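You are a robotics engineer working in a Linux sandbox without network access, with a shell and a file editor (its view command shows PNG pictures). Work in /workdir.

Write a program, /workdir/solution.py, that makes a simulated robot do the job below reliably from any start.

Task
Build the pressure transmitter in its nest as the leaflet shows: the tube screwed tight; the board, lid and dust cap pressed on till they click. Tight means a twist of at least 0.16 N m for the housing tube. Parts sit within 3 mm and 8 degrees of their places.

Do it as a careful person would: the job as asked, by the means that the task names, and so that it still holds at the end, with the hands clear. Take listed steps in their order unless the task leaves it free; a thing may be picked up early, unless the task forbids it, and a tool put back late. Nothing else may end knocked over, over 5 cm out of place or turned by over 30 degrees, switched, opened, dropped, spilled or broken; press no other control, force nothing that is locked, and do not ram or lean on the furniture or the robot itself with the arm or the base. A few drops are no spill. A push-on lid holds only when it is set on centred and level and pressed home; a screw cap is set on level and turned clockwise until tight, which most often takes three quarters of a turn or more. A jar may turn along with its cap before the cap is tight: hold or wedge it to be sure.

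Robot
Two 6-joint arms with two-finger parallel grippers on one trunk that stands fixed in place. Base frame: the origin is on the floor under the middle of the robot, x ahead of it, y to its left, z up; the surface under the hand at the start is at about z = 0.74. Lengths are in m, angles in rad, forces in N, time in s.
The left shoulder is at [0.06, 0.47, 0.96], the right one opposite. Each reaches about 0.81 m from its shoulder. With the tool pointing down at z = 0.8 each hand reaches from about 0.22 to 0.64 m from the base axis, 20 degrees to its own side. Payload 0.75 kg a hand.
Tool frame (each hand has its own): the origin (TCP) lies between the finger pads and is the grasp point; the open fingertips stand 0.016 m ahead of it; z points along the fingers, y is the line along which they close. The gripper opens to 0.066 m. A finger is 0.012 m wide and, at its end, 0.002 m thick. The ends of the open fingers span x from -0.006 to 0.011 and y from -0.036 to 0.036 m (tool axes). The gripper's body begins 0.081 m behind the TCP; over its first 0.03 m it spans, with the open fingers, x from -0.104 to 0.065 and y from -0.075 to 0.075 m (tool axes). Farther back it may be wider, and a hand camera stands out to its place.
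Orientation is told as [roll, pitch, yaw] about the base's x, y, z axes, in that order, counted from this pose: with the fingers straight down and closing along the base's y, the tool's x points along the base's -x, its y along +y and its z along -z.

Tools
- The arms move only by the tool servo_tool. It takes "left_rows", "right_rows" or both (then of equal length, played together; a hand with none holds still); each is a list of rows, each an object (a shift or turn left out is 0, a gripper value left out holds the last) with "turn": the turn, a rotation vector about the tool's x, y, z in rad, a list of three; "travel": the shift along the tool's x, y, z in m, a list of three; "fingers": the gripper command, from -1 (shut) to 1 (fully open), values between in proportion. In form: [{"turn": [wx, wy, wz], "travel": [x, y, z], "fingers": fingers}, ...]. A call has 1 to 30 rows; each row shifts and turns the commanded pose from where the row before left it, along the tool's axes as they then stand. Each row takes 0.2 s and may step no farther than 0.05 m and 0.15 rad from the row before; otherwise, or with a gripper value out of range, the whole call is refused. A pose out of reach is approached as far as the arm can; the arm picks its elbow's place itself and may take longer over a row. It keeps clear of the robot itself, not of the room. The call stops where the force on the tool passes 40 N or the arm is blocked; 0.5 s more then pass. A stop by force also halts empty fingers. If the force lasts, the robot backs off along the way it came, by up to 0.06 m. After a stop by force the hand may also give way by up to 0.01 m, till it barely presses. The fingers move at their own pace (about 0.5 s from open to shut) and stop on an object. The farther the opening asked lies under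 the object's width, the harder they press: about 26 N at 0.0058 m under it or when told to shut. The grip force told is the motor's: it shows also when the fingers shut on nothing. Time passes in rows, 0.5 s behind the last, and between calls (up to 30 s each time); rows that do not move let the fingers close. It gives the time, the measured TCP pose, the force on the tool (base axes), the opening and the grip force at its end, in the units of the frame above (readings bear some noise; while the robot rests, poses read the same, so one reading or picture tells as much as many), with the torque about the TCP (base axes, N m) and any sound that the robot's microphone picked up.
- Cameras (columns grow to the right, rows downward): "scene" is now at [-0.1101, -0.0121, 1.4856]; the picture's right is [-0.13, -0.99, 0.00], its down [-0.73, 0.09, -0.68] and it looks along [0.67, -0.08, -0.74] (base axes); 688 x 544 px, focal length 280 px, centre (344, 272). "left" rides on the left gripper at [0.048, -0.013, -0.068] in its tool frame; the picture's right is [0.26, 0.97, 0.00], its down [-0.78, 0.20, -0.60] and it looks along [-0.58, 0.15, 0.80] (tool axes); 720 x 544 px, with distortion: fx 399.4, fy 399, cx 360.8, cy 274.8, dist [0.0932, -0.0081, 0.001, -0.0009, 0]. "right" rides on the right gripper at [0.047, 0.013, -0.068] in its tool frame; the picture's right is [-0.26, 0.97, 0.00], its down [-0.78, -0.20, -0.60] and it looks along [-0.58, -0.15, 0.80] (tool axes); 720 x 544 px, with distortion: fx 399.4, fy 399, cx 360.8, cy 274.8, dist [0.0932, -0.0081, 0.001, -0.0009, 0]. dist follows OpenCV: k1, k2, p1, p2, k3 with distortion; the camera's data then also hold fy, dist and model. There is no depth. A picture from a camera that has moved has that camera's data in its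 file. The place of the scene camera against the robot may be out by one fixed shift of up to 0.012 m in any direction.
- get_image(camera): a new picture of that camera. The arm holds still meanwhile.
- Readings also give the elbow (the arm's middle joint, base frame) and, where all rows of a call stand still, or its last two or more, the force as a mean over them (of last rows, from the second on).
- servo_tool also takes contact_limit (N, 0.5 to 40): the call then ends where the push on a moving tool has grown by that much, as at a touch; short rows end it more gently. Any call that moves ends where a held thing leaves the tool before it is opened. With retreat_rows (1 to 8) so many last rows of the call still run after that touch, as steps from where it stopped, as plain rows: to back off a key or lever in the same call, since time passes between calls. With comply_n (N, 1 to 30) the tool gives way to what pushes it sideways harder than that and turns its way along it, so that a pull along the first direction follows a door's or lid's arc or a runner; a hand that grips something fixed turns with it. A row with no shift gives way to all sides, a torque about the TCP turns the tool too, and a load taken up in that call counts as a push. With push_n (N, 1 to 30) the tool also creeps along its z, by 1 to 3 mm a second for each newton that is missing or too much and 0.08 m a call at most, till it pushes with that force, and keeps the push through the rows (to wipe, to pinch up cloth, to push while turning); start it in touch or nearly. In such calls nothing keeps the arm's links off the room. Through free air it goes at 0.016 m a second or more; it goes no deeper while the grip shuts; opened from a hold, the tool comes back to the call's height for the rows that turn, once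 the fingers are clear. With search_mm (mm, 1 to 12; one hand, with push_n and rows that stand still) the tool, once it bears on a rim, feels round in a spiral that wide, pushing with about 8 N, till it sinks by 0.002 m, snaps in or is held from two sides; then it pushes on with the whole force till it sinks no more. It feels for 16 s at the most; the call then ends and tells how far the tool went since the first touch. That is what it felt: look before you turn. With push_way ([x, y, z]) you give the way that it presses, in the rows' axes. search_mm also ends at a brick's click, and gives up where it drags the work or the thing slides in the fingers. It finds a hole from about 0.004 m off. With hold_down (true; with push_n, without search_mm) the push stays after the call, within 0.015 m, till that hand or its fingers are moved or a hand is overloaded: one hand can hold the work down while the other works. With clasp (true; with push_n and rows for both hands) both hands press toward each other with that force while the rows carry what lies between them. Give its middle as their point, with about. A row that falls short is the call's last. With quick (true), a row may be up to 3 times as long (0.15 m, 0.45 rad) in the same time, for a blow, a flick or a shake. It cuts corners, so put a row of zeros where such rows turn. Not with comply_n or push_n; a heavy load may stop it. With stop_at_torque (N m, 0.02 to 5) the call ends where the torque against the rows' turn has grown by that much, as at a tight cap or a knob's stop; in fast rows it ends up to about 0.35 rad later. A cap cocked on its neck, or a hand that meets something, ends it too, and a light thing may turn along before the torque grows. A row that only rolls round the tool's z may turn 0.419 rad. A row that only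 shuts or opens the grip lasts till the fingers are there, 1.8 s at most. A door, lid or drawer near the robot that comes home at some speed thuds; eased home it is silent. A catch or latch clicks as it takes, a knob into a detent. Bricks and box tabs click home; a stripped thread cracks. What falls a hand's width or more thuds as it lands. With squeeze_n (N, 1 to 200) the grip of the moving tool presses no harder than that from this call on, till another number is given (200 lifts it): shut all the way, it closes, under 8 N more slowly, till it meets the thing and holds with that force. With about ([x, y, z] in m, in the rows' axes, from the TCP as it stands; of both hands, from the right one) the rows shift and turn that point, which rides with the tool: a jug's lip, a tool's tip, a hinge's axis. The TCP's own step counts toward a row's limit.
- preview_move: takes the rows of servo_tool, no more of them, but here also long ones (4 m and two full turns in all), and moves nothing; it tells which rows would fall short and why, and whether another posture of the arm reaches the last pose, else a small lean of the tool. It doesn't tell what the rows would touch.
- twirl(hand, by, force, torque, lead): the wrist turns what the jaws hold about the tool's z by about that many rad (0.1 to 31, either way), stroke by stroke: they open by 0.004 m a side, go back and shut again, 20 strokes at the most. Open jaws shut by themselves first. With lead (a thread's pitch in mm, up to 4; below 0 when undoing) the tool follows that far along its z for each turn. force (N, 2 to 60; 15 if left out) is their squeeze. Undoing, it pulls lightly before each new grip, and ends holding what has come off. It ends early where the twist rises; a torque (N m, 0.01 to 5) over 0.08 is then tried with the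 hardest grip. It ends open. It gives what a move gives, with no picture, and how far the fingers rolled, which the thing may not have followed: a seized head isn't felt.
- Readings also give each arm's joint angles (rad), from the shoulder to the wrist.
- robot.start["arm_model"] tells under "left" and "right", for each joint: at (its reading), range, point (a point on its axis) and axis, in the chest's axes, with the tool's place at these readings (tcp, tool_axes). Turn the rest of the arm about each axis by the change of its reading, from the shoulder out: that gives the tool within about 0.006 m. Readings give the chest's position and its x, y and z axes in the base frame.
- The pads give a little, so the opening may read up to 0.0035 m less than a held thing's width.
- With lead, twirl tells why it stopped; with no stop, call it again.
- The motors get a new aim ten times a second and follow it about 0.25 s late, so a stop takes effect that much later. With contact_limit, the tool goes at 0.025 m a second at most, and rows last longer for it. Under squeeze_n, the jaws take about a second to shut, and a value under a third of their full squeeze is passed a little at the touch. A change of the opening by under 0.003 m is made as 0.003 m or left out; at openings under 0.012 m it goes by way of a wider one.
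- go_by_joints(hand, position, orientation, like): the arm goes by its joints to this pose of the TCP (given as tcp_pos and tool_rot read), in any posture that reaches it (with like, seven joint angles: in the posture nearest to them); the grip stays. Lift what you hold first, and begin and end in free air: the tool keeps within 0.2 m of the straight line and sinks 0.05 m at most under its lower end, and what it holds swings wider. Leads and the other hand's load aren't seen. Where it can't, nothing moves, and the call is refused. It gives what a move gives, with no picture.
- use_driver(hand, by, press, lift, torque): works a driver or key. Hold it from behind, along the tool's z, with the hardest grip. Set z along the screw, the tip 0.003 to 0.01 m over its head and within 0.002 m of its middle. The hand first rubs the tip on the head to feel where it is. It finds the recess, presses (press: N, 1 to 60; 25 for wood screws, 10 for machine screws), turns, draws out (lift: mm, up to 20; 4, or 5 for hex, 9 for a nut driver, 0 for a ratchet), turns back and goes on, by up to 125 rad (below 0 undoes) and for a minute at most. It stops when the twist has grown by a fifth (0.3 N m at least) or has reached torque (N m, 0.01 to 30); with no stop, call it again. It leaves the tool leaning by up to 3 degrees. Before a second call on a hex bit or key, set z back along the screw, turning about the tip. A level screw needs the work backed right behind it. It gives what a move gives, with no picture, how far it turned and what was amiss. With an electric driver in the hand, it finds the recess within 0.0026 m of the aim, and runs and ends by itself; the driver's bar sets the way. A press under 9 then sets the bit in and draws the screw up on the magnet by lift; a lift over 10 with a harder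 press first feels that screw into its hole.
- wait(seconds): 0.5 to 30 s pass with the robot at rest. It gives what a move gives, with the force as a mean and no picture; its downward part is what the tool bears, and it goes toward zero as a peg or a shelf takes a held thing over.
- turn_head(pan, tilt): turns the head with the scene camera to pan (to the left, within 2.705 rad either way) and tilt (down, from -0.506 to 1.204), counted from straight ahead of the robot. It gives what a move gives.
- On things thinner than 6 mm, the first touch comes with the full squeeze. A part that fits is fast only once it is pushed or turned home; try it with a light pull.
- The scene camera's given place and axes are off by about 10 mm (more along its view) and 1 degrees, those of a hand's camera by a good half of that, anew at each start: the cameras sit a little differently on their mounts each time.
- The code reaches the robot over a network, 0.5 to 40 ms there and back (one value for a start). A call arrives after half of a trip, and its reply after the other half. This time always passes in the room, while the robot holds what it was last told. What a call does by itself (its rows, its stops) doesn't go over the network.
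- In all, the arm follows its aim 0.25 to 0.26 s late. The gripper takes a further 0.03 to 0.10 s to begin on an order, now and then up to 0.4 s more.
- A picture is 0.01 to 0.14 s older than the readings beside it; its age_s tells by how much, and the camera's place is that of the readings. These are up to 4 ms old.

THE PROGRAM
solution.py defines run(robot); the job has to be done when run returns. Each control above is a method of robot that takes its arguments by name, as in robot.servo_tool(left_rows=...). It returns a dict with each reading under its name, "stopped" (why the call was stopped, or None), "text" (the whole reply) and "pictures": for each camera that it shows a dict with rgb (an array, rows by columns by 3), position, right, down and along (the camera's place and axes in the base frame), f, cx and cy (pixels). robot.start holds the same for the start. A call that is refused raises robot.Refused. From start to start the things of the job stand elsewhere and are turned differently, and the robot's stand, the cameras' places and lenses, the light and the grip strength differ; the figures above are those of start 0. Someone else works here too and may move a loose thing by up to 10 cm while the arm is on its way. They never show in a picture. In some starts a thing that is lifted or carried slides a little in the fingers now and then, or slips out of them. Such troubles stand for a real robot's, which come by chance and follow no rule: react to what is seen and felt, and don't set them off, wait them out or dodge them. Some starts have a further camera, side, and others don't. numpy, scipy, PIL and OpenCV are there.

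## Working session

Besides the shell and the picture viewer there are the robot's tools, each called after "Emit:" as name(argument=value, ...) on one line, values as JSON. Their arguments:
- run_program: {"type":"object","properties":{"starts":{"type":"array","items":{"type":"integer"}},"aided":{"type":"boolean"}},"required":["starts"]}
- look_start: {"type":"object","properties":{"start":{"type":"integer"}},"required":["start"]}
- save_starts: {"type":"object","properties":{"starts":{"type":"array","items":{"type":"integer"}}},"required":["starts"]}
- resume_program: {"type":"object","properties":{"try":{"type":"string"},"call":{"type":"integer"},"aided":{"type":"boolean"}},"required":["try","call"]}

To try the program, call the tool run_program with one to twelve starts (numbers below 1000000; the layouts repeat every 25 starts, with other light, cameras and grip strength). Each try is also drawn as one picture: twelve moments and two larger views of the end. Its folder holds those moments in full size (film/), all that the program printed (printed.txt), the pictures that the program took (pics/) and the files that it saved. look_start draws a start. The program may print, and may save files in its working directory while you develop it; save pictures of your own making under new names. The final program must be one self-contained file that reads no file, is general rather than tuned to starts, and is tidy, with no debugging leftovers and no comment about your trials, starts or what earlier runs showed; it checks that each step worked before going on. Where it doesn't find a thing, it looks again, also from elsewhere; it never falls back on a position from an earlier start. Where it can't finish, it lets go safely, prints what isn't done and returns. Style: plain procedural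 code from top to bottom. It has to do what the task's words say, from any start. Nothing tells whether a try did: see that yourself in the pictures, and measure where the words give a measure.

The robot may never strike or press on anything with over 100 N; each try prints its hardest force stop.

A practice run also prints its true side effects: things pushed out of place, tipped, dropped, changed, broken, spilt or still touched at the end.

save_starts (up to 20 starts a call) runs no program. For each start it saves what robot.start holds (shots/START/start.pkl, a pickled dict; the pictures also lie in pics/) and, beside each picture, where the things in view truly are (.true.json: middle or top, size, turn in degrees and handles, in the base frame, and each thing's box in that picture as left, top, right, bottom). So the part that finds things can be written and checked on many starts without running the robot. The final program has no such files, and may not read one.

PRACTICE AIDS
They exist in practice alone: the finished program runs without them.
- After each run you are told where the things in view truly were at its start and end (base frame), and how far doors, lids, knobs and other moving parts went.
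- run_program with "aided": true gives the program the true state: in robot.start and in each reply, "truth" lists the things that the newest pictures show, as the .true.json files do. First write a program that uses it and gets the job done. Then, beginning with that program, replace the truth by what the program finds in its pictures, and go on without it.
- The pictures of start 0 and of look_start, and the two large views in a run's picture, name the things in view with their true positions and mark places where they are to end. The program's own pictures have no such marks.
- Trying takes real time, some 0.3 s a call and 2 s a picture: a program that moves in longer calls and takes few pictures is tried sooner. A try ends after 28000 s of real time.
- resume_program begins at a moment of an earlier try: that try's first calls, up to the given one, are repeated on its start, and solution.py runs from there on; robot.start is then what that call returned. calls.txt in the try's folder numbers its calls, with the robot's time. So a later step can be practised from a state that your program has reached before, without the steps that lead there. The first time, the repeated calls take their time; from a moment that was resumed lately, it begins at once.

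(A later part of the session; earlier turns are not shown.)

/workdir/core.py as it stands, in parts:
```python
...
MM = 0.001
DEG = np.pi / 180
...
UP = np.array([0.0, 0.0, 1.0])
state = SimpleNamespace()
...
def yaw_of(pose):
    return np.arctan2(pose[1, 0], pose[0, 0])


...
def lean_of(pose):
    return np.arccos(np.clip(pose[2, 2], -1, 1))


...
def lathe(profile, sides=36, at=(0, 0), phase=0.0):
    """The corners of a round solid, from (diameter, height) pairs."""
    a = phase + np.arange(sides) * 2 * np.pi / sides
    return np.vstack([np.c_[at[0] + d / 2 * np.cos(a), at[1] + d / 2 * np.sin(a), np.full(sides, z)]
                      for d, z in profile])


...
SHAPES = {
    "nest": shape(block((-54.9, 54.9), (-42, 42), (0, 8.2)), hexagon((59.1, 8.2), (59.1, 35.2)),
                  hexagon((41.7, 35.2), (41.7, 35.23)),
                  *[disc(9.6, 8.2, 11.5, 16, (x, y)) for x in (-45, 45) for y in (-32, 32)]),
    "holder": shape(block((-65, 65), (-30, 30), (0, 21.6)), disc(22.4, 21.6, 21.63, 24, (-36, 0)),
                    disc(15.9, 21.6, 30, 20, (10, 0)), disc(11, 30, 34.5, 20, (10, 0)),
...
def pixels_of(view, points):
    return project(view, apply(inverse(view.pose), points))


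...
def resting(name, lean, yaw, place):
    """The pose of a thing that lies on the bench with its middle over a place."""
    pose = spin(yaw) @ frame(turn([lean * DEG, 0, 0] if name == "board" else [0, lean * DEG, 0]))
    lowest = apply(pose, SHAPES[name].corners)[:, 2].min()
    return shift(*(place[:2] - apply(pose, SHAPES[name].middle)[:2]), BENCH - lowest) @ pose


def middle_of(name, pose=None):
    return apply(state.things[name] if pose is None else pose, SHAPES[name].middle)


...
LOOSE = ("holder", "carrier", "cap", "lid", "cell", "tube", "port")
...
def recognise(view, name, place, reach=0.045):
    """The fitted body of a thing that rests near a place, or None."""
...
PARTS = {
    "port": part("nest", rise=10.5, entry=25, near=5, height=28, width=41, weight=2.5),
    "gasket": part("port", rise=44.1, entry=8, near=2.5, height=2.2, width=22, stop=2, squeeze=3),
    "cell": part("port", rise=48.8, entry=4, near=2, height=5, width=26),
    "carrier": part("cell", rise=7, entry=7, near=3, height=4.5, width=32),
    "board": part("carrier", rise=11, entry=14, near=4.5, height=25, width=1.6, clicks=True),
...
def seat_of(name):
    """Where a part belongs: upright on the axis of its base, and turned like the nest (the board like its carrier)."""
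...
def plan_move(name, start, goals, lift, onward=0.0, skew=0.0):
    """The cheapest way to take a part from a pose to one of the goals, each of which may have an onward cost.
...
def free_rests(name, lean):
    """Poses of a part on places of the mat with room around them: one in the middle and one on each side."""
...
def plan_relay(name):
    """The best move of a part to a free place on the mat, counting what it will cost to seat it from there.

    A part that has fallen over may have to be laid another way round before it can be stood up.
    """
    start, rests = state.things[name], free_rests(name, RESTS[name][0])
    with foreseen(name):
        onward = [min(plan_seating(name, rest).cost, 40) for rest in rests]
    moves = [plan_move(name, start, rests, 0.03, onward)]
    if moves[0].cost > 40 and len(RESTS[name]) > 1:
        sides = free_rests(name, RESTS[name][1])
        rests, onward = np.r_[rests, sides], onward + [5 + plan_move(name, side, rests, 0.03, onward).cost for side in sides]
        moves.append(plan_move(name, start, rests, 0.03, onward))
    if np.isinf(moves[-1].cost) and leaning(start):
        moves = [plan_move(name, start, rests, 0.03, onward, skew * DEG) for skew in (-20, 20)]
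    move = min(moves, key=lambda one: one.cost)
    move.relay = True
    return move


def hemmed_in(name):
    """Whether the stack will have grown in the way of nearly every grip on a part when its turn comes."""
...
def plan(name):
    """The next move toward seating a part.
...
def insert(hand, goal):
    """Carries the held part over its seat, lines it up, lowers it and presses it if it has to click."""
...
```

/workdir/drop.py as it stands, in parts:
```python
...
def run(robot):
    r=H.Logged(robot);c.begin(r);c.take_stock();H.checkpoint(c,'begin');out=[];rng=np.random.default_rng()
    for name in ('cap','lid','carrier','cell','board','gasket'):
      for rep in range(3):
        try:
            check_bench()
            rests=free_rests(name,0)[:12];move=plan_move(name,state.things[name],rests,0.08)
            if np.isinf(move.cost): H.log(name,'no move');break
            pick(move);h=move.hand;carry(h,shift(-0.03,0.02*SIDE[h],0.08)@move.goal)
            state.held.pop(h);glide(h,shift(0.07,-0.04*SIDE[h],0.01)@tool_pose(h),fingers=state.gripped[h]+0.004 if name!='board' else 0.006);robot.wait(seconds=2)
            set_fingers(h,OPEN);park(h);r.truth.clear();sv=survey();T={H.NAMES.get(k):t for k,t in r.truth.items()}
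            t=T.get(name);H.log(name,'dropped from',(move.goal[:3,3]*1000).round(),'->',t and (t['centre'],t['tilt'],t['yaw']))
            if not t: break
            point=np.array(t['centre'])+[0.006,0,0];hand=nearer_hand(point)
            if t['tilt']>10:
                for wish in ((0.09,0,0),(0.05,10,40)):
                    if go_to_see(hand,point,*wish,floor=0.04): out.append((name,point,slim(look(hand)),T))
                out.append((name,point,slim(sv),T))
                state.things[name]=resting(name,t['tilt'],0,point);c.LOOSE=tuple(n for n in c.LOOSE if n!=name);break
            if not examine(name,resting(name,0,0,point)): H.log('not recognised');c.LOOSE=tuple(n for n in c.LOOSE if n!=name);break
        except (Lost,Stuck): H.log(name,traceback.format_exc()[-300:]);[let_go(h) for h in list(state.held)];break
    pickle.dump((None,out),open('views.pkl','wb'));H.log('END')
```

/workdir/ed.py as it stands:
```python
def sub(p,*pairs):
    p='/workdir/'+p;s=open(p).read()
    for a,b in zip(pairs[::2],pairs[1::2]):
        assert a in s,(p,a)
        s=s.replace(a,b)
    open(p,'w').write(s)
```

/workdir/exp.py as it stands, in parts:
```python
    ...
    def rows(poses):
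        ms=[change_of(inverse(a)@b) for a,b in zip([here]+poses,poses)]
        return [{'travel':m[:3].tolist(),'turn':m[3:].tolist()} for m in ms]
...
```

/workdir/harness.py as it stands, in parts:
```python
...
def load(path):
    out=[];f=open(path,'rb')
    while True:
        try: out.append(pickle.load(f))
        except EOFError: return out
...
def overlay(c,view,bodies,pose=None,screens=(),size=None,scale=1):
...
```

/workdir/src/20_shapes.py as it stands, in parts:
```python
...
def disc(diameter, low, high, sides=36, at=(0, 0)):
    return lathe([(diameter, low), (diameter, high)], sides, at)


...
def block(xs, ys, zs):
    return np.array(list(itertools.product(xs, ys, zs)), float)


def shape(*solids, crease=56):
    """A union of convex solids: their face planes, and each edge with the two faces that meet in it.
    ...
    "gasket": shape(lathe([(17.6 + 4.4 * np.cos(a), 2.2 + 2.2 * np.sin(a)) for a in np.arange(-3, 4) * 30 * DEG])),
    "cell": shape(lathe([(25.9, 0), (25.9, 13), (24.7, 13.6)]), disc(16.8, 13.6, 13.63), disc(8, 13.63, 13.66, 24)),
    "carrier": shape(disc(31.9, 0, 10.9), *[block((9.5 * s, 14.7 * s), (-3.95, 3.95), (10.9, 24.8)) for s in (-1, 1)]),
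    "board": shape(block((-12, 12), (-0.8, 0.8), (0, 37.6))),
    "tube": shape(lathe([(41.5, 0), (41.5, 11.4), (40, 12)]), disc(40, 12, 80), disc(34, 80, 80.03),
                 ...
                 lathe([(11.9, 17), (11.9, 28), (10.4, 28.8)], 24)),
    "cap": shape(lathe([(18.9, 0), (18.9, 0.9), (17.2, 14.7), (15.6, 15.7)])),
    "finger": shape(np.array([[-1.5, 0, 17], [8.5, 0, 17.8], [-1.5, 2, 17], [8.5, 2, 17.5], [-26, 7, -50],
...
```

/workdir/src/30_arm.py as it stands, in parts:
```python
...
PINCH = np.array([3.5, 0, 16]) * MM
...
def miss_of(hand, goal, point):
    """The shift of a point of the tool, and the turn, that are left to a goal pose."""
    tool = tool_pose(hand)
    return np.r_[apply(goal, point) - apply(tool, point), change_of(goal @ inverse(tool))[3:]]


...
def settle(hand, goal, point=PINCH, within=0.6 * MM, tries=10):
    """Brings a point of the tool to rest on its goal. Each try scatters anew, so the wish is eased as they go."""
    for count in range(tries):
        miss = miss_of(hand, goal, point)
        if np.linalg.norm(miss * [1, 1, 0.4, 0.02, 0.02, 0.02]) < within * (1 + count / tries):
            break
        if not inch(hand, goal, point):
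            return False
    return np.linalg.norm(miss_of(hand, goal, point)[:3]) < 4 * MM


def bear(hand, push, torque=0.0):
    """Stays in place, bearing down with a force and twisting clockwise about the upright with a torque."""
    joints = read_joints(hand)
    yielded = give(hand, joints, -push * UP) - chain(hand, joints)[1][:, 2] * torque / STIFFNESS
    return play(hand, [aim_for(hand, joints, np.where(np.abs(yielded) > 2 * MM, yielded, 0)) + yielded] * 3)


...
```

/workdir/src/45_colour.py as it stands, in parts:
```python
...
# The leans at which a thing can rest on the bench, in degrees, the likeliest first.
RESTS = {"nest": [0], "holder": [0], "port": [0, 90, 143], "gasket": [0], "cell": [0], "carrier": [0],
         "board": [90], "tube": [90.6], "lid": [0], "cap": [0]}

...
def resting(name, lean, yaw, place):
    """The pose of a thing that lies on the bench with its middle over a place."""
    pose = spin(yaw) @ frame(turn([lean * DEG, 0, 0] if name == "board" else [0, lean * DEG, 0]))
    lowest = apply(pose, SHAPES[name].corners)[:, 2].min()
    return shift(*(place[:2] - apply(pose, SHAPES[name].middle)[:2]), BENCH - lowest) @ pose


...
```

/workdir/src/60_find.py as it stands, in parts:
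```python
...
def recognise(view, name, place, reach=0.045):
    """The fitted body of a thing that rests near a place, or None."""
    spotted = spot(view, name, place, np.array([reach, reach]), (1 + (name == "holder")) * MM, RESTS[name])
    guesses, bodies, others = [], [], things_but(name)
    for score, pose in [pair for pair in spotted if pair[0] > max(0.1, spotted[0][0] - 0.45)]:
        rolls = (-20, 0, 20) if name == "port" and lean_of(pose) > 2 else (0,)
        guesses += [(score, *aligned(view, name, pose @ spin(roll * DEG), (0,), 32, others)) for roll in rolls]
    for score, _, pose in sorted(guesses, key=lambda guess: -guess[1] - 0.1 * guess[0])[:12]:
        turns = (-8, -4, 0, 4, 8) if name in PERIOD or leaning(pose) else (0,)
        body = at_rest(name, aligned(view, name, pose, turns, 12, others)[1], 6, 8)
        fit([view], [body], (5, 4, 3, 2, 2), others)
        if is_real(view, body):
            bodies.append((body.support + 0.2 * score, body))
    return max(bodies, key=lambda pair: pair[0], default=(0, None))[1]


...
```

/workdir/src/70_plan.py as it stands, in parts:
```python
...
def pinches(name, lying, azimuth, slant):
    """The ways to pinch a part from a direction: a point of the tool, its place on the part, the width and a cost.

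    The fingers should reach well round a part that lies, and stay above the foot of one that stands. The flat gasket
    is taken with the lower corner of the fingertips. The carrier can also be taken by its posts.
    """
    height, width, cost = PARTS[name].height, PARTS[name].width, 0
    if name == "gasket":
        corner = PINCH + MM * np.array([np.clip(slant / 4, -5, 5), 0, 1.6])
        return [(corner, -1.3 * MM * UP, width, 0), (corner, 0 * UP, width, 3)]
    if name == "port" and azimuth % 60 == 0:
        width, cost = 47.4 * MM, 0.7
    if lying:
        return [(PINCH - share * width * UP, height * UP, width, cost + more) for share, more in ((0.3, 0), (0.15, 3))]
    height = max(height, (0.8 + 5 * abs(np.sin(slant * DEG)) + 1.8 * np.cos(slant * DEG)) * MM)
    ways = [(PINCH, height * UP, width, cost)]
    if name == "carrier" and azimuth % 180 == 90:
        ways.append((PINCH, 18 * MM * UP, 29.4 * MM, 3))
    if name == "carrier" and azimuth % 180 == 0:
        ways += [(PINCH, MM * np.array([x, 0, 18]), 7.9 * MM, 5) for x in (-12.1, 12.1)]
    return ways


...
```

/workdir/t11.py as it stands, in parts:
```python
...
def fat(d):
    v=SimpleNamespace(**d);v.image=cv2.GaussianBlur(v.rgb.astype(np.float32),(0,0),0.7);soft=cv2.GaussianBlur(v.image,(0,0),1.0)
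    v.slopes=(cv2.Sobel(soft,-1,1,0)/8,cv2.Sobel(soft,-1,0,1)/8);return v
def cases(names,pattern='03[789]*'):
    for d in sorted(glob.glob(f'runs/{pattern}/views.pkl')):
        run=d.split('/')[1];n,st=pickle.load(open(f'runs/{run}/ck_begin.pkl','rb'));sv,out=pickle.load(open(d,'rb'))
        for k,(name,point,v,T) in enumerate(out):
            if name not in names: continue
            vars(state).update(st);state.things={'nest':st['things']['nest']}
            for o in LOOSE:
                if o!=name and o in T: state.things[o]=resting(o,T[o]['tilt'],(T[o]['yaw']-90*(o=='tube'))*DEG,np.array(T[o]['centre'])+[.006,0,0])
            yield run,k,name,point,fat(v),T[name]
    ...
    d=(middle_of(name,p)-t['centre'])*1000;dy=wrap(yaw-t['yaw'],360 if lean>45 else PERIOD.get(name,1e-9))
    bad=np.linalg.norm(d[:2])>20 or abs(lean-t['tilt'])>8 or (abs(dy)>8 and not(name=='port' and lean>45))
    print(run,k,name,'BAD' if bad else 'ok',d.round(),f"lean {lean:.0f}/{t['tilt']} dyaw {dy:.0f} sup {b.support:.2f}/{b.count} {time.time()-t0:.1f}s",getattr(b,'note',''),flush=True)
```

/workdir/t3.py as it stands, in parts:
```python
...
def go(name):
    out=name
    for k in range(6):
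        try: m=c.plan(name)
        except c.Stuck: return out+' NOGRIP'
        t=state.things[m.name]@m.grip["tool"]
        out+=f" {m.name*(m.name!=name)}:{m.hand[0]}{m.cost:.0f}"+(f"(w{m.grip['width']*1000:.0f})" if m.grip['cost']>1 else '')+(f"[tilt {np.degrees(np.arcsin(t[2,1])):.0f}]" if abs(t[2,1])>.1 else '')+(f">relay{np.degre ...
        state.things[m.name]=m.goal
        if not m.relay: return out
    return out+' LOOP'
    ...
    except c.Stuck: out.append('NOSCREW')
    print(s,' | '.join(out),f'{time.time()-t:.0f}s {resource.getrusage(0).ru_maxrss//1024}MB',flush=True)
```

```bash
cd /workdir && for d in runs/040*; do echo $d; cat $d/log.txt | grep -v "^==" | cut -c1-150 | sed 's/dropped from//; s/ 740\.//'; done
```

```text
runs/040_start10
82 HEARD  thud
cap  [380.   0.] -> ([0.404, 0.053, 0.748], 180, 26.0)
110 HEARD  thud
lid  [370. -20.] -> ([0.332, 0.007, 0.755], 0, -175.0)
lid  [370. -20.] -> ([0.347, -0.042, 0.755], 0, -175.0)
lid Traceback (most recent call last):
  File "solution.py", line 13, in run
    pick(move);h=move.hand;carry(h,shift(-0.03,0.02*SIDE[h],0.08)@move.goal)
    ~~~~^^^^^^
  File "/workdir/core.py", line 1427, in pick
    raise Lost
core.Lost

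carrier  [350.   0.] -> ([0.319, 0.018, 0.752], 0, 29.0)
carrier  [350.   0.] -> ([0.346, -0.008, 0.751], 129, 61.0)
cell  [440. -20.] -> ([0.405, -0.009, 0.747], 0, -26.0)
cell  [440. -20.] -> ([0.424, -0.056, 0.753], 90, 60.0)
board  [330.  80.] -> ([0.33, 0.08, 0.741], 90, -136.0)
gasket  [280. -50.] -> ([0.249, -0.029, 0.742], 0, -121.0)
gasket  [280. -50.] -> ([0.249, -0.071, 0.742], 0, -91.0)
gasket Traceback (most recent call last):
  File "solution.py", line 13, in run
    pick(move);h=move.hand;carry(h,shift(-0.03,0.02*SIDE[h],0.08)@move.goal)
    ~~~~^^^^^^
  File "/workdir/core.py", line 1434, in pick
    raise Lost
core.Lost

END
runs/040_start11
cap  [320. -10.] -> ([0.275, -0.026, 0.749], 91, -88.0)
lid  [360. -30.] -> ([0.316, -0.048, 0.755], 0, -28.0)
lid  [360. -30.] -> ([0.326, -0.067, 0.755], 0, -23.0)
lid  [360. -30.] -> ([0.314, -0.056, 0.755], 0, -53.0)
carrier  [440. -80.] -> ([0.379, -0.03, 0.751], 129, 21.0)
cell  [450. -80.] -> ([0.409, -0.058, 0.747], 0, -90.0)
cell  [450. -80.] -> ([0.407, -0.096, 0.747], 0, -151.0)
cell  [450. -80.] -> ([0.41, -0.101, 0.747], 0, -151.0)
board  [280.  50.] -> ([0.26, 0.024, 0.741], 90, 23.0)
gasket Traceback (most recent call last):
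  File "solution.py", line 13, in run
    pick(move);h=move.hand;carry(h,shift(-0.03,0.02*SIDE[h],0.08)@move.goal)
    ~~~~^^^^^^
  File "/workdir/core.py", line 1434, in pick
    raise Lost
core.Lost

END
runs/040_start13
cap  [340.  30.] -> ([0.347, 0.029, 0.749], 91, -92.0)
lid  [280. -10.] -> ([0.234, -0.017, 0.755], 0, 117.0)
lid Traceback (most recent call last):
  File "solution.py", line 13, in run
    pick(move);h=move.hand;carry(h,shift(-0.03,0.02*SIDE[h],0.08)@move.goal)
    ~~~~^^^^^^
  File "/workdir/core.py", line 1431, in pick
    raise Lost
core.Lost

carrier  [380. 110.] -> ([0.341, 0.132, 0.752], 0, -179.0)
carrier  [380. 110.] -> ([0.341, 0.132, 0.752], 0, -179.0)
carrier  [380. 110.] -> ([0.338, 0.143, 0.751], 129, -171.0)
cell  [280.  60.] -> ([0.24, 0.084, 0.747], 0, -32.0)
257 HEARD  thud
cell  [280.  60.] -> ([0.24, 0.061, 0.747], 0, -64.0)
cell  [280.  60.] -> ([0.268, 0.065, 0.747], 180, -49.0)
board  [430. 120.] -> ([0.413, 0.107, 0.752], 90, -58.0)
331 HEARD  thud
gasket  [300. -80.] -> ([0.26, -0.056, 0.742], 0, -149.0)
gasket  [300. -80.] -> ([0.231, -0.079, 0.742], 0, -179.0)
gasket  [300. -80.] -> ([0.268, -0.114, 0.742], 180, -174.0)
END
runs/040_start15
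84 HEARD  thud
cap  [350.   0.] -> ([0.375, 0.013, 0.748], 180, -147.0)
lid  [340. -60.] -> ([0.298, -0.051, 0.755], 0, 119.0)
lid  [340. -60.] -> ([0.313, -0.071, 0.755], 0, 119.0)
lid  [340. -60.] -> ([0.307, -0.073, 0.755], 0, 119.0)
carrier  [300.  20.] -> ([0.265, -0.001, 0.752], 0, 120.0)
carrier  [300.  20.] -> ([0.258, 0.052, 0.752], 0, 111.0)
carrier  [300.  20.] -> ([0.267, 0.047, 0.752], 0, 92.0)
cell  [350.  80.] -> ([0.318, 0.099, 0.747], 0, -149.0)
cell  [350.  80.] -> ([0.361, 0.068, 0.747], 0, -152.0)
cell  [350.  80.] -> ([0.316, 0.099, 0.747], 0, -151.0)
353 HEARD  thud
board  [ 390. -130. ] -> ([0.351, -0.109, 0.759], 0, -60.0)
board no move
gasket  [320.   0.] -> None
END
runs/040_start16
cap  [350. -50.] -> ([0.331, 0.006, 0.749], 91, -8.0)
112 HEARD  thud
lid  [340. -80.] -> ([0.308, -0.105, 0.755], 0, -57.0)
lid  [340. -80.] -> ([0.308, -0.092, 0.755], 0, -57.0)
lid  [340. -80.] -> ([0.307, -0.099, 0.755], 0, -57.0)
carrier  [470.  30.] -> ([0.469, 0.06, 0.751], 129, -69.0)
cell  [450. 140.] -> ([0.414, 0.156, 0.747], 0, 149.0)
cell  [450. 140.] -> ([0.417, 0.156, 0.747], 0, 148.0)
cell  [450. 140.] -> ([0.414, 0.16, 0.747], 0, 145.0)
board  [ 340. -190. ] -> ([0.286, -0.195, 0.741], 90, -121.0)
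327 HEARD  thud
gasket  [360. -50.] -> ([0.324, -0.032, 0.742], 0, -90.0)
gasket  [360. -50.] -> ([0.328, -0.068, 0.742], 0, -90.0)
gasket  [360. -50.] -> None
END
runs/040_start17
cap  [340. -60.] -> ([0.315, -0.077, 0.748], 0, 138.0)
cap  [340. -60.] -> ([0.363, -0.006, 0.748], 0, 138.0)
cap  [340. -60.] -> ([0.308, -0.089, 0.749], 91, 138.0)
lid  [280.   0.] -> ([0.239, -0.013, 0.755], 0, 49.0)
lid  [280.   0.] -> ([0.237, 0.019, 0.755], 0, 79.0)
lid  [280.   0.] -> ([0.249, 0.012, 0.755], 0, 139.0)
carrier  [340.   0.] -> ([0.314, 0.021, 0.752], 0, -92.0)
carrier  [340.   0.] -> ([0.31, 0.027, 0.752], 0, -96.0)
carrier  [340.   0.] -> ([0.315, 0.022, 0.752], 0, -90.0)
cell  [350. -40.] -> ([0.323, -0.059, 0.747], 0, -167.0)
cell  [350. -40.] -> ([0.325, -0.057, 0.747], 0, 163.0)
cell  [350. -40.] -> ([0.324, -0.059, 0.747], 0, 163.0)
board  [ 360. -170. ] -> ([0.301, -0.205, 0.741], 90, -94.0)
gasket  [360. -20.] -> ([0.333, 0.001, 0.742], 0, -123.0)
gasket  [360. -20.] -> ([0.24, -0.089, 0.742], 0, 21.0)
gasket Traceback (most recent call last):
  File "solution.py", line 13, in run
    pick(move);h=move.hand;carry(h,shift(-0.03,0.02*SIDE[h],0.08)@move.goal)
    ~~~~^^^^^^
  File "/workdir/core.py", line 1434, in pick
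    raise Lost
core.Lost

END
```

```bash
cd /workdir; python3 - <<'EOF'
import sys;sys.path.insert(0,'/workdir')
import harness as H,numpy as np
for run,n0 in (('040_start11',22),('040_start10',14),('040_start17',14)):
  L=H.load(f'runs/{run}/replies.pkl');print(run)
  for i in range(len(L)-n0,len(L)):
    n,k,r=L[i];h=[x for x in('left','right') if x+'_rows' in k or k.get('camera')==x or k.get('hand')==x]
    if not h: print(i,n);continue
    h=h[0];rows=k.get(h+'_rows',[])
    if n=='get_image': print(i,n,h);continue
    if i>len(L)-5 or 'fingers' in (rows or [{}])[0]: print(i,n,h,len(rows),rows and rows[0].get('fingers'),k.get('squeeze_n'),r[h+'_tcp_pos'],r[h+'_tool_rot'],r[h+'_opening'],r[h+'_gripper_force'],r[h+'_wrist_force'],r['stopped'])
EOF
ls runs/040_start11/film | head -20
```

```text
040_start11
320 get_image left
322 get_image left
325 get_image
326 servo_tool right 1 0.7575757575757573 200 [0.2927, -0.4495, 0.9993] [0.012, 0.035, 0.168] 0.0576 0.1 [3.2, 0.1, 1.1] None
329 get_image right
331 get_image right
332 servo_tool right 1 0.0 200 [0.3596, 0.1069, 0.7954] [0.001, -0.37, 1.115] 0.0328 0.2 [-8.3, -16.1, 1.8] None
337 servo_tool right 2 None None [0.3589, 0.1071, 0.7833] [-0.007, -0.378, 1.122] 0.0328 0.1 [-4.2, -9.3, 3.0] None
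338 servo_tool right 2 None None [0.359, 0.1072, 0.7811] [-0.007, -0.375, 1.122] 0.0328 0.0 [-8.5, -15.3, 2.6] None
339 servo_tool right 2 None None [0.3594, 0.1078, 0.7844] [-0.007, -0.379, 1.122] 0.0328 0.2 [4.0, 7.2, -5.5] None
340 servo_tool right 1 -1.0 3 [0.3608, 0.1098, 0.7893] [-0.012, -0.391, 1.125] 0.0 5.2 [3.6, 8.0, 0.1] stopped in row 1 (right hand): the held thing left the tool; the commanded pose is now the measured one
040_start10
336 get_image
337 servo_tool right 1 0.7575757575757573 200 [0.2959, -0.4516, 0.9988] [0.018, 0.037, 0.12] 0.0576 0.0 [4.0, 0.8, -0.8] None
339 get_image right
341 get_image right
342 servo_tool right 1 0.0 200 [0.2523, -0.0743, 0.7691] [0.002, 0.142, 0.747] 0.0327 0.1 [-2.2, -2.2, 0.9] None
345 servo_tool right 4 None None [0.2536, -0.074, 0.7583] [-0.003, 0.143, 0.749] 0.0327 0.0 [0.1, 1.1, 3.3] None
346 servo_tool right 2 None None [0.2531, -0.0734, 0.7573] [0.002, 0.14, 0.752] 0.0324 0.1 [-1.0, -4.4, 7.9] None
347 servo_tool right 2 None None [0.2532, -0.0732, 0.7572] [0.004, 0.139, 0.757] 0.0324 0.0 [-1.8, -1.2, 10.5] None
348 servo_tool right 1 -1.0 3 [0.2525, -0.0724, 0.7571] [0.005, 0.138, 0.759] 0.0303 2.8 [-2.5, -2.8, 9.5] None
040_start17
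460 servo_tool right 1 0.7575757575757573 200 [0.3058, -0.4483, 1.002] [-0.005, -0.023, 0.169] 0.0577 0.0 [0.5, 0.6, -0.9] None
462 get_image right
464 get_image right
465 servo_tool right 1 0.0 200 [0.233, -0.0846, 0.7709] [-0.014, 0.005, 2.899] 0.0328 0.0 [0.9, 2.1, 3.6] None
470 servo_tool right 2 None None [0.2342, -0.0827, 0.757] [-0.019, 0.009, 2.897] 0.0328 0.2 [1.5, 3.0, -1.0] None
471 servo_tool right 2 None None [0.234, -0.083, 0.757] [-0.018, 0.009, 2.897] 0.0328 0.0 [0.5, 1.1, -1.7] None
472 servo_tool right 2 None None [0.2341, -0.0833, 0.7572] [-0.016, 0.009, 2.892] 0.0328 0.1 [-0.8, -1.8, -2.2] None
473 servo_tool right 1 -1.0 3 [0.2333, -0.0842, 0.7574] [-0.011, 0.007, 2.894] 0.0168 3.4 [-1.7, -3.4, -0.7] None
00_0s.png
01_43s.png
02_89s.png
03_134s.png
04_174s.png
05_228s.png
06_279s.png
07_356s.png
08_441s.png
09_516s.png
10_565s.png
11_605s.png
```

```bash
cd /workdir && cat > t17.py <<'EOF'
import t11,glob,pickle,cv2,numpy as np
from core import *
ims=[]
for d in sorted(glob.glob('runs/040*/views.pkl')):
    for name,point,v,T in pickle.load(open(d,'rb'))[1]:
        if 'hand' not in v or len([1 for i in ims if i[0]==(name,T[name]['tilt'])])>=(4 if name!='cell' else 2): continue
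        v=t11.fat(v);m=pixels_of(v,point).astype(int);im=cv2.copyMakeBorder(v.rgb[...,::-1],100,100,100,100,0)[m[1]+20:m[1]+180,m[0]+20:m[0]+180][::-1,::-1]
        im=cv2.resize(im,None,fx=1.4,fy=1.4,interpolation=cv2.INTER_CUBIC);cv2.putText(im,f"{d[9:16]} {name} {T[name]['tilt']}",(3,14),0,.45,(0,255,255),1);ims.append(((name,T[name]['tilt']),im))
ims=[i[1] for i in sorted(ims,key=lambda i:i[0])]
while len(ims)%6: ims.append(ims[0]*0)
cv2.imwrite('v/a.png',np.vstack([np.hstack(ims[i:i+6]) for i in range(0,len(ims),6)]))
EOF
python3 t17.py
```

```text
(no output)
```

View /workdir/v/a.png

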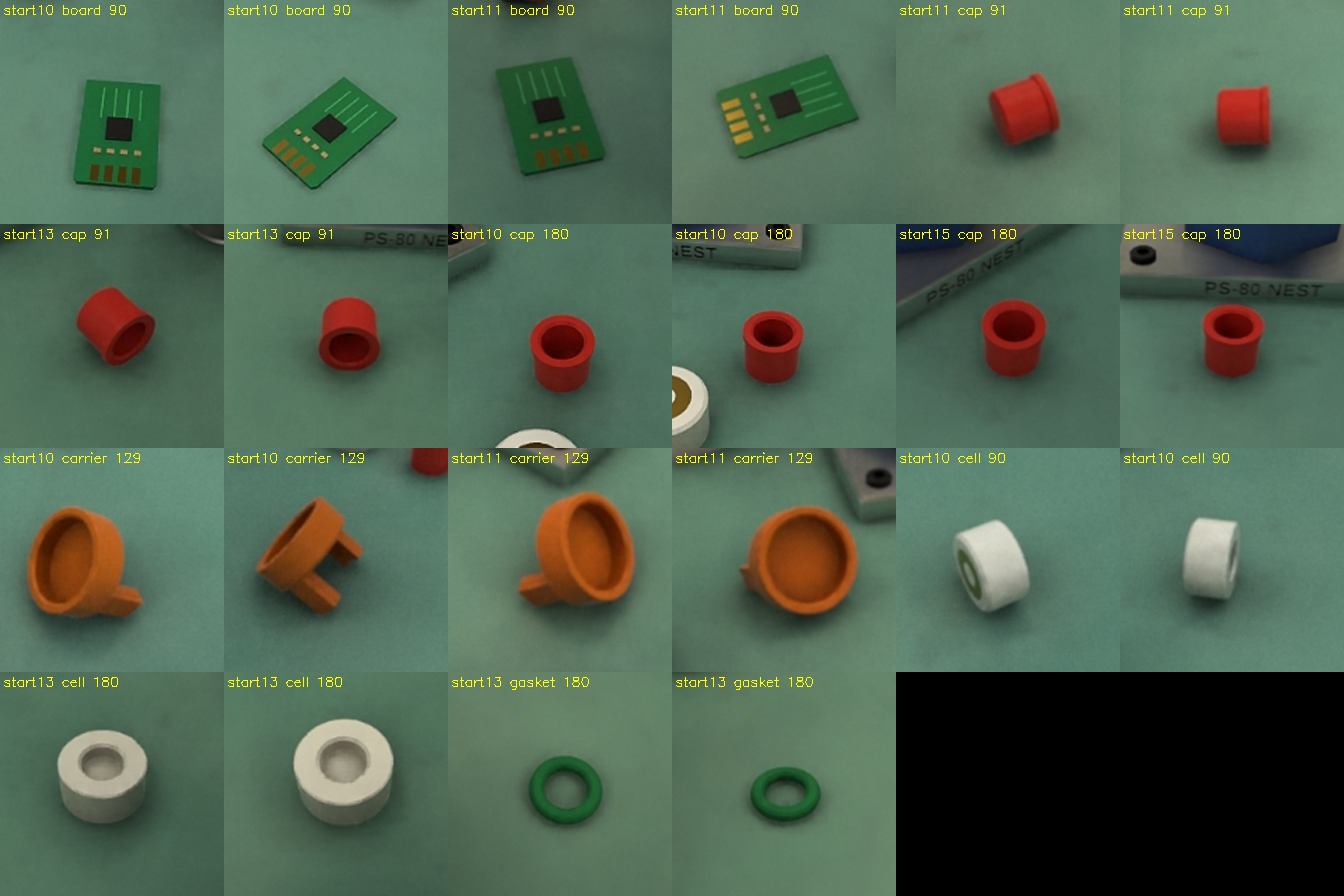

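```bash
cd /workdir && python3 - <<'EOF'
from ed import sub
sub('src/20_shapes.py',
'''disc(16.8, 13.6, 13.63), disc(8, 13.63, 13.66, 24)),
    "carrier": shape(disc(31.9, 0, 10.9), *[block((9.5 * s, 14.7 * s), (-3.95, 3.95), (10.9, 24.8)) for s in (-1, 1)]),
''','''disc(16.8, 13.6, 13.63), disc(8, 13.63, 13.66, 24),
                  disc(12.6, -0.03, 0, 24)),
    "carrier": shape(disc(31.9, 0, 10.9), disc(26.4, -0.03, 0),
                     *[block((9.5 * s, 14.7 * s), (-3.95, 3.95), (10.9, 24.8)) for s in (-1, 1)]),
''','(17.2, 14.7), (15.6, 15.7)])),','(17.2, 14.7), (15.6, 15.7)]), disc(12.8, -0.03, 0, 24)),')
sub('src/45_colour.py','''RESTS = {"nest": [0], "holder": [0], "port": [0, 90, 143], "gasket": [0], "cell": [0], "carrier": [0],
         "board": [90], "tube": [90.6], "lid": [0], "cap": [0]}''','''RESTS = {"nest": [0], "holder": [0], "port": [0, 90, 143], "gasket": [0], "cell": [0, 90, 180], "carrier": [0, 130],
         "board": [90], "tube": [90.6], "lid": [0], "cap": [0, 91, 180]}''',
'if name == "board" else [0, lean * DEG, 0]','if name in ("board", "carrier") else [0, lean * DEG, 0]')
sub('src/70_plan.py','''    if lying:
        return [(PINCH - share * width * UP, height * UP, width, cost + more) for share, more in ((0.3, 0), (0.15, 3))]
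    height = max(height, (0.8 + 5 * abs(np.sin(slant * DEG)) + 1.8 * np.cos(slant * DEG)) * MM)
    ways = [(PINCH, height * UP, width, cost)]
''','''    ways = []
    for depth, more in ((0.3 * width, 0), (0.15 * width, 3)) if lying else ((0, 0),):
        tips = 5 * MM * abs(np.sin(slant * DEG)) + (1.8 * MM + depth) * np.cos(slant * DEG)
        ways.append((PINCH - depth * UP, max(height, tips + 0.8 * MM) * UP, width, cost + more))
''')
sub('src/30_arm.py','''    for count in range(tries):
        miss = miss_of(hand, goal, point)
        if np.linalg.norm(miss * [1, 1, 0.4, 0.02, 0.02, 0.02]) < within * (1 + count / tries):
            break
''','''    def there():
        return np.linalg.norm(miss_of(hand, goal, point) * [1, 1, 0.4, 0.02, 0.02, 0.02]) < within * (1 + count / tries)

    for count in range(tries):
        if there() and bear(hand, 0) and there():
            break
''')
sub('src/60_find.py','bodies.append((body.support + 0.2 * score, body))','''usual = abs(lean_of(pose) / DEG - RESTS[name][0]) < 1
            bodies.append((body.support + 0.2 * score + 0.03 * usual, body))''')
sub('t11.py','''            if name not in names: continue''','''            if name not in names or 'hand' not in v: continue''',"T[o]['yaw']-90*(o=='tube')","T[o]['yaw']-90*(o=='tube')")
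EOF
python3 build.py; python3 t11.py cap,cell,carrier '040*' | cut -c5-110;  python3 t11.py cap,cell,carrier '03[78]*' | awk '{print $3,$4,$(NF-1)}' | sort | awk '{printf "%s %s %s; ",substr($1,1,3),$2,$3}'
```

```text
start10 0 cap BAD [-1.  4. -0.] lean 180/180 dyaw -66 sup 0.97/119 0.5s 
start10 1 cap BAD [-1.  3. -0.] lean 180/180 dyaw -26 sup 0.96/110 0.5s 
start10 3 carrier BAD [-0.  2.  0.] lean 130/129 dyaw -88 sup 0.78/220 1.3s 
start10 4 carrier BAD [-0.  2.  0.] lean 130/129 dyaw -91 sup 0.88/206 1.2s 
start10 6 cell BAD [0. 2. 0.] lean 90/90 dyaw 91 sup 0.99/124 0.7s 
start10 7 cell BAD [ 1.  2. -0.] lean 90/90 dyaw -90 sup 0.80/111 0.7s 
start11 0 cap BAD [10. -2. -0.] lean 91/91 dyaw -95 sup 0.92/53 0.5s 
start11 1 cap BAD [11. -2.  0.] lean 91/91 dyaw -94 sup 0.96/93 0.5s 
start11 3 carrier BAD [ 9. -2.  0.] lean 130/129 dyaw 89 sup 0.79/223 1.4s 
start11 4 carrier BAD [ 9. -3.  1.] lean 130/129 dyaw 88 sup 0.90/220 1.3s 
start13 0 cap BAD [ 9. -4. -0.] lean 91/91 dyaw 90 sup 0.86/111 0.5s 
start13 1 cap BAD [ 8. -5. -1.] lean 0/91 dyaw -0 sup 0.85/53 0.5s 
start13 3 carrier BAD [10. -4. -0.] lean 130/129 dyaw -90 sup 0.93/233 1.3s 
start13 4 carrier BAD [11. -4. -1.] lean 130/129 dyaw -91 sup 0.79/218 1.3s 
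start13 6 cell BAD [10. -2. -2.] lean 180/180 dyaw 26 sup 0.91/141 0.7s 
start13 7 cell BAD [10. -3. -2.] lean 180/180 dyaw 48 sup 0.92/159 0.7s 
start15 0 cap BAD [ 3.  0. -0.] lean 180/180 dyaw 88 sup 0.94/118 0.5s 
start15 1 cap BAD [ 2. -0. -0.] lean 180/180 dyaw 126 sup 0.87/109 0.5s 
start16 0 cap BAD [ 4. -0. -0.] lean 91/91 dyaw -89 sup 0.64/99 0.5s 
start16 1 cap BAD [ 2. -0.  0.] lean 91/91 dyaw -90 sup 0.84/51 0.5s 
start16 3 carrier BAD [ 5.  1. -0.] lean 130/129 dyaw 89 sup 0.75/239 1.4s 
start16 4 carrier BAD [ 4. -1.  0.] lean 130/129 dyaw 86 sup 0.92/198 1.3s 
start17 0 cap BAD [-4. -2.  0.] lean 91/91 dyaw 89 sup 0.91/53 0.5s 
start17 1 cap BAD [-3. -3.  0.] lean 91/91 dyaw 88 sup 0.96/49 0.5s 
cap ok 0.95/44; cap ok 0.96/45; cap ok 0.98/42; cap ok 0.98/43; cap ok 0.98/45; cap ok 0.98/45; cap ok 0.98/45; cap ok 0.98/46; cap ok 0.98/47; cap ok 0.98/47; cap ok 0.98/49; cap ok 0.98/50; cap ok 1.00/45; cap ok 1.00/45; cap ok 1.00/45; cap ok 1.00/47; car ok 0.81/181; car ok 0.85/163; car ok 0.86/155; car ok 0.86/168; car ok 0.86/182; car ok 0.87/159; car ok 0.88/164; car ok 0.88/168; car ok 0.88/170; car ok 0.89/135; car ok 0.89/142; car ok 0.91/147; car ok 0.91/153; car ok 0.91/171; car ok 0.91/171; car ok 0.91/181; cel ok 0.98/122; cel ok 0.98/127; cel ok 0.99/114; cel ok 0.99/121; cel ok 0.99/126; cel ok 0.99/130; cel ok 0.99/131; cel ok 0.99/134; cel ok 0.99/135; cel ok 0.99/138; cel ok 0.99/138; cel ok 0.99/140; cel ok 1.00/117; cel ok 1.00/120; cel ok 1.00/126; cel ok 1.00/130; 
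```

```bash
cd /workdir && cat > t18.py <<'EOF'
import t11,core as c,numpy as np,harness as H,cv2,sys
from core import *
V={'old':SHAPES['cap'],
 'a':shape(lathe([(18.9,0),(18.9,1.4),(17.2,2.2)]),lathe([(17.2,2.2),(17.2,14.7),(15.6,15.7)]),disc(12.8,-0.03,0,24)),
 'b':shape(lathe([(19.2,0),(19.2,1.6),(17.2,2.4)]),lathe([(17.2,2.4),(17.2,14.7),(15.6,15.7)]),disc(12.4,-0.03,0,24),crease=70),
 'c':shape(lathe([(18.9,0),(18.9,1.6),(17.0,2.4)]),lathe([(17.0,2.4),(17.0,14.9),(15.4,15.9)]),disc(12.4,-0.03,0,24),crease=70)}
cs=list(t11.cases(['cap'],'040*'))
for key,s in V.items():
    SHAPES['cap']=s;out=[];ims=[]
    for run,k,name,point,v,t in list(t11.cases(['cap'],'040*'))+list(t11.cases(['cap'],'037*')):
        state.things={};b=recognise(v,name,point)
        out.append(f"{b.support:.2f}/{b.count}"+('' if abs(np.degrees(lean_of(b.pose))-t['tilt'])<8 else '!') if b else 'NONE')
        if b: ims.append(H.overlay(c,v,[('cap',b.pose)],None,(),70,3))
    print(key,*out)
    if key=='c': cv2.imwrite('v/a.png',np.vstack([np.hstack(ims[i:i+6]) for i in (0,6,12)]))
EOF
python3 t18.py
```

```text
old 0.97/119 0.96/110 0.92/53 0.96/93 0.86/111 0.85/53! 0.94/118 0.87/109 0.62/56 0.82/51 0.91/53 0.96/49 0.98/46 1.00/45 0.98/45 0.98/45 1.00/45 0.96/45 0.98/45
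a 0.88/137 0.89/124 0.83/69 0.97/120 0.73/139 0.82/127 0.86/134 0.78/131 NONE 0.95/64 1.00/73 0.99/67 0.89/66 0.92/64 0.90/62 0.90/63 0.90/63 0.90/63 0.94/64
b 0.89/135 0.90/125 0.97/69 0.86/121 0.68/138 0.75/128 0.91/132 0.90/121 NONE 0.83/66 0.99/74 0.99/68 0.85/66 0.92/66 0.89/64 0.89/64 0.89/65 0.94/63 0.92/64
c 0.90/134 0.85/122 0.69/71 0.89/87 0.70/139 0.77/128 0.92/133 0.88/122 NONE 0.82/65 0.99/73 0.99/67 0.88/66 0.92/65 0.92/63 0.87/63 0.92/64 0.94/63 0.95/66
```

View /workdir/v/a.png

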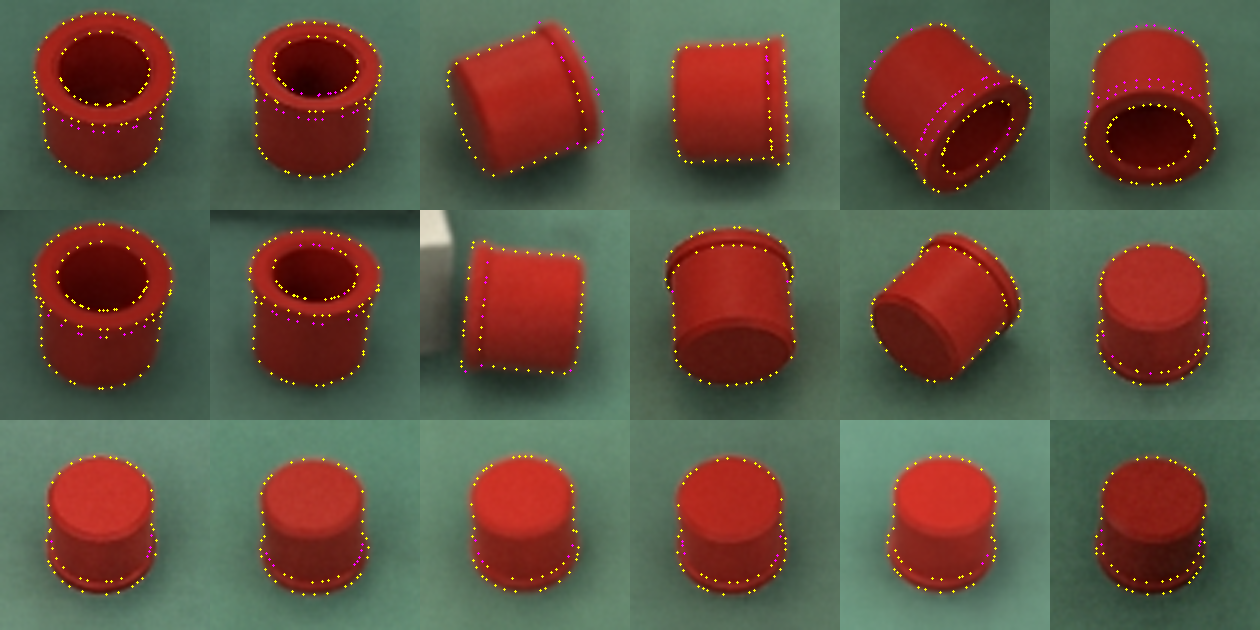

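```bash
cd /workdir && python3 - <<'EOF'
from ed import sub
sub('src/60_find.py','''            usual = abs(lean_of(pose) / DEG - RESTS[name][0]) < 1
            bodies.append((body.support + 0.2 * score + 0.03 * usual, body))''','''            bodies.append((body.support + 0.2 * score + 0.12 * np.log(body.count), body))''')
sub('t11.py',"(abs(dy)>8 and not(name=='port' and lean>45))","(abs(dy)>8 and (lean<45 or name=='tube'))")
sub('src/70_plan.py','''    A part that has fallen over may have to be laid another way round before it can be stood up.
''','''    A part that has fallen over may have to be laid another way round before it can be stood up, or be let go while
    it still leans a little.
''','''        sides = free_rests(name, RESTS[name][1])
        rests, onward = np.r_[rests, sides], onward + [5 + plan_move(name, side, rests, 0.03, onward).cost for side in sides]
        moves''','''        if name == "carrier":
            rests, onward = np.r_[rests, free_rests(name, 30)], onward + [cost + 5 for cost in onward]
        sides = free_rests(name, RESTS[name][1])
        onward += [5 + plan_move(name, side, rests, 0.03, onward).cost for side in sides]
        rests = np.r_[rests, sides]
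        moves''')
EOF
python3 build.py; (python3 t11.py cap,cell,carrier,port '0[34]*' | grep -v " ok " | cut -c5-110) & 
cat > t19.py <<'EOF'
import t3,core as c,numpy as np,sys,pickle,time
from core import *
rng=np.random.default_rng(1)
for name,lean in [('cap',91),('cap',180),('cell',90),('cell',180),('carrier',130),('gasket',0)]:
  for k in range(4):
    n,d=pickle.load(open('runs/039_start5/ck_stock.pkl','rb'));vars(state).update(d)
    for e in list(PARTS)[:list(PARTS).index(name)]: state.things[e]=seat_of(e);state.built.append(e)
    place=np.array([rng.uniform(.28,.58),rng.choice([-.16,-.35,.42,-.02]),0]);yaw=rng.uniform(0,6.28)
    state.things[name]=resting(name,lean,yaw,place);t=time.time();out=''
    for i in range(5):
        try: m=plan(name)
        except Stuck: out+=' NOGRIP';break
        out+=f" {m.name*(m.name!=name)}:{m.hand[0]}{m.cost:.0f}"+(f">{np.degrees(lean_of(m.goal)):.0f}" if m.relay else '')+('skew' if m.skew else '')
        state.things[m.name]=m.goal if abs(np.degrees(lean_of(m.goal))-30)>1 else resting(name,0,yaw_of(m.goal),m.goal[:3,3])
        if not m.relay: break
    print(name,lean,place[:2].round(2),round(np.degrees(yaw)),out,f'{time.time()-t:.0f}s',flush=True)
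EOF
python3 t19.py; wait
```

```text
cap 91 [ 0.43 -0.02] 52  :r25>91 :r8 4s
cap 91 [ 0.56 -0.02] 112  NOGRIP 4s
cap 91 [ 0.41 -0.35] 147  :r10 0s
cap 91 [ 0.44 -0.02] 10  NOGRIP 4s
cap 180 [ 0.51 -0.02] 119  NOGRIP 4s
cap 180 [0.52 0.42] 109  :l35>91 :r9 3s
cap 180 [ 0.42 -0.02] 145  NOGRIP 3s
cap 180 [ 0.34 -0.16] 94  :r27>91 :r8 4s
cell 90 [ 0.51 -0.16] 175  :r12 4s
cell 90 [ 0.57 -0.35] 346  :r17>90 :r9 5s
cell 90 [ 0.5  -0.35] 100  :r9 0s
cell 90 [0.33 0.42] 349  :l9 0s
cell 180 [ 0.43 -0.35] 224  :r32>90 :r11 5s
cell 180 [ 0.51 -0.16] 221  :r33>90 :r11 5s
cell 180 [ 0.56 -0.35] 190  :r34>90 :r9 5s
cell 180 [ 0.42 -0.16] 22  tube:r10>91 tube:r9>91 tube:r8>91 tube:r8>91 tube:r8>91 32s
carrier 130 [ 0.47 -0.02] 213  tube:r10>91 :r34>130 :r22>30 :l1 12s
carrier 130 [ 0.36 -0.02] 302  :r29>30 :r5 4s
carrier 130 [0.43 0.42] 271  :l27>130 :l21>30 :l1 7s
carrier 130 [0.32 0.42] 295  :l27>130 :l21>30 :l1 8s
gasket 0 [ 0.48 -0.02] 69  :l12 5s
gasket 0 [ 0.52 -0.02] 69  :r7 0s
gasket 0 [ 0.3  -0.16] 310  :l7 0s
gasket 0 [ 0.54 -0.02] 170  :r7 0sTraceback (most recent call last):
  File "/workdir/t11.py", line 19, in <module>
    for run,k,name,point,v,t in cases(sys.argv[1].split(','),*sys.argv[2:]):
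                                ~~~~~^^^^^^^^^^^^^^^^^^^^^^^^^^^^^^^^^^^^^^
  File "/workdir/t11.py", line 11, in cases
    run=d.split('/')[1];n,st=pickle.load(open(f'runs/{run}/ck_begin.pkl','rb'));sv,out=pickle.load(open(d,'rb'))
                                         ~~~~^^^^^^^^^^^^^^^^^^^^^^^^^^^^^^^^^
FileNotFoundError: [Errno 2] No such file or directory: 'runs/030_start1/ck_begin.pkl'
```

```bash
cd /workdir && (python3 t11.py cap,cell,carrier,port '03[78]*' | grep -v " ok " | cut -c5-110;python3 t11.py cap,cell,carrier,port '040*' | grep -v " ok " | cut -c5-110) & cd /workdir; python3 - <<'EOF'
import t3,core as c,numpy as np,sys,pickle,time
from core import *
name='cell'
n,d=pickle.load(open('runs/039_start5/ck_stock.pkl','rb'));vars(state).update(d)
for e in list(PARTS)[:list(PARTS).index(name)]: state.things[e]=seat_of(e);state.built.append(e)
state.things[name]=resting(name,180,.4,np.array([.42,-.16,0]))
for i in range(3):
    print({k:(middle_of(k)*1000).round().tolist()[:2] for k in LOOSE},hemmed_in('tube'),plan_relay(name).cost)
    m=plan(name);state.things[m.name]=m.goal;print(m.name,m.cost)
EOF
wait
```

```text
{'holder': [368.0, 177.0], 'carrier': [525.0, 303.0], 'cap': [524.0, -252.0], 'lid': [544.0, -107.0], 'cell': [420.0, -160.0], 'tube': [433.0, -74.0], 'port': [453.0, 48.0]} False inf
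tube 10.245769204273627
{'holder': [368.0, 177.0], 'carrier': [525.0, 303.0], 'cap': [524.0, -252.0], 'lid': [544.0, -107.0], 'cell': [420.0, -160.0], 'tube': [360.0, -250.0], 'port': [453.0, 48.0]} False inf
tube 9.073984298488822
{'holder': [368.0, 177.0], 'carrier': [525.0, 303.0], 'cap': [524.0, -252.0], 'lid': [544.0, -107.0], 'cell': [420.0, -160.0], 'tube': [360.0, -250.0], 'port': [453.0, 48.0]} False inf
tube 7.901746173881811
start26 3 port NONE [0.571, 0.031, 0.76] 90
```

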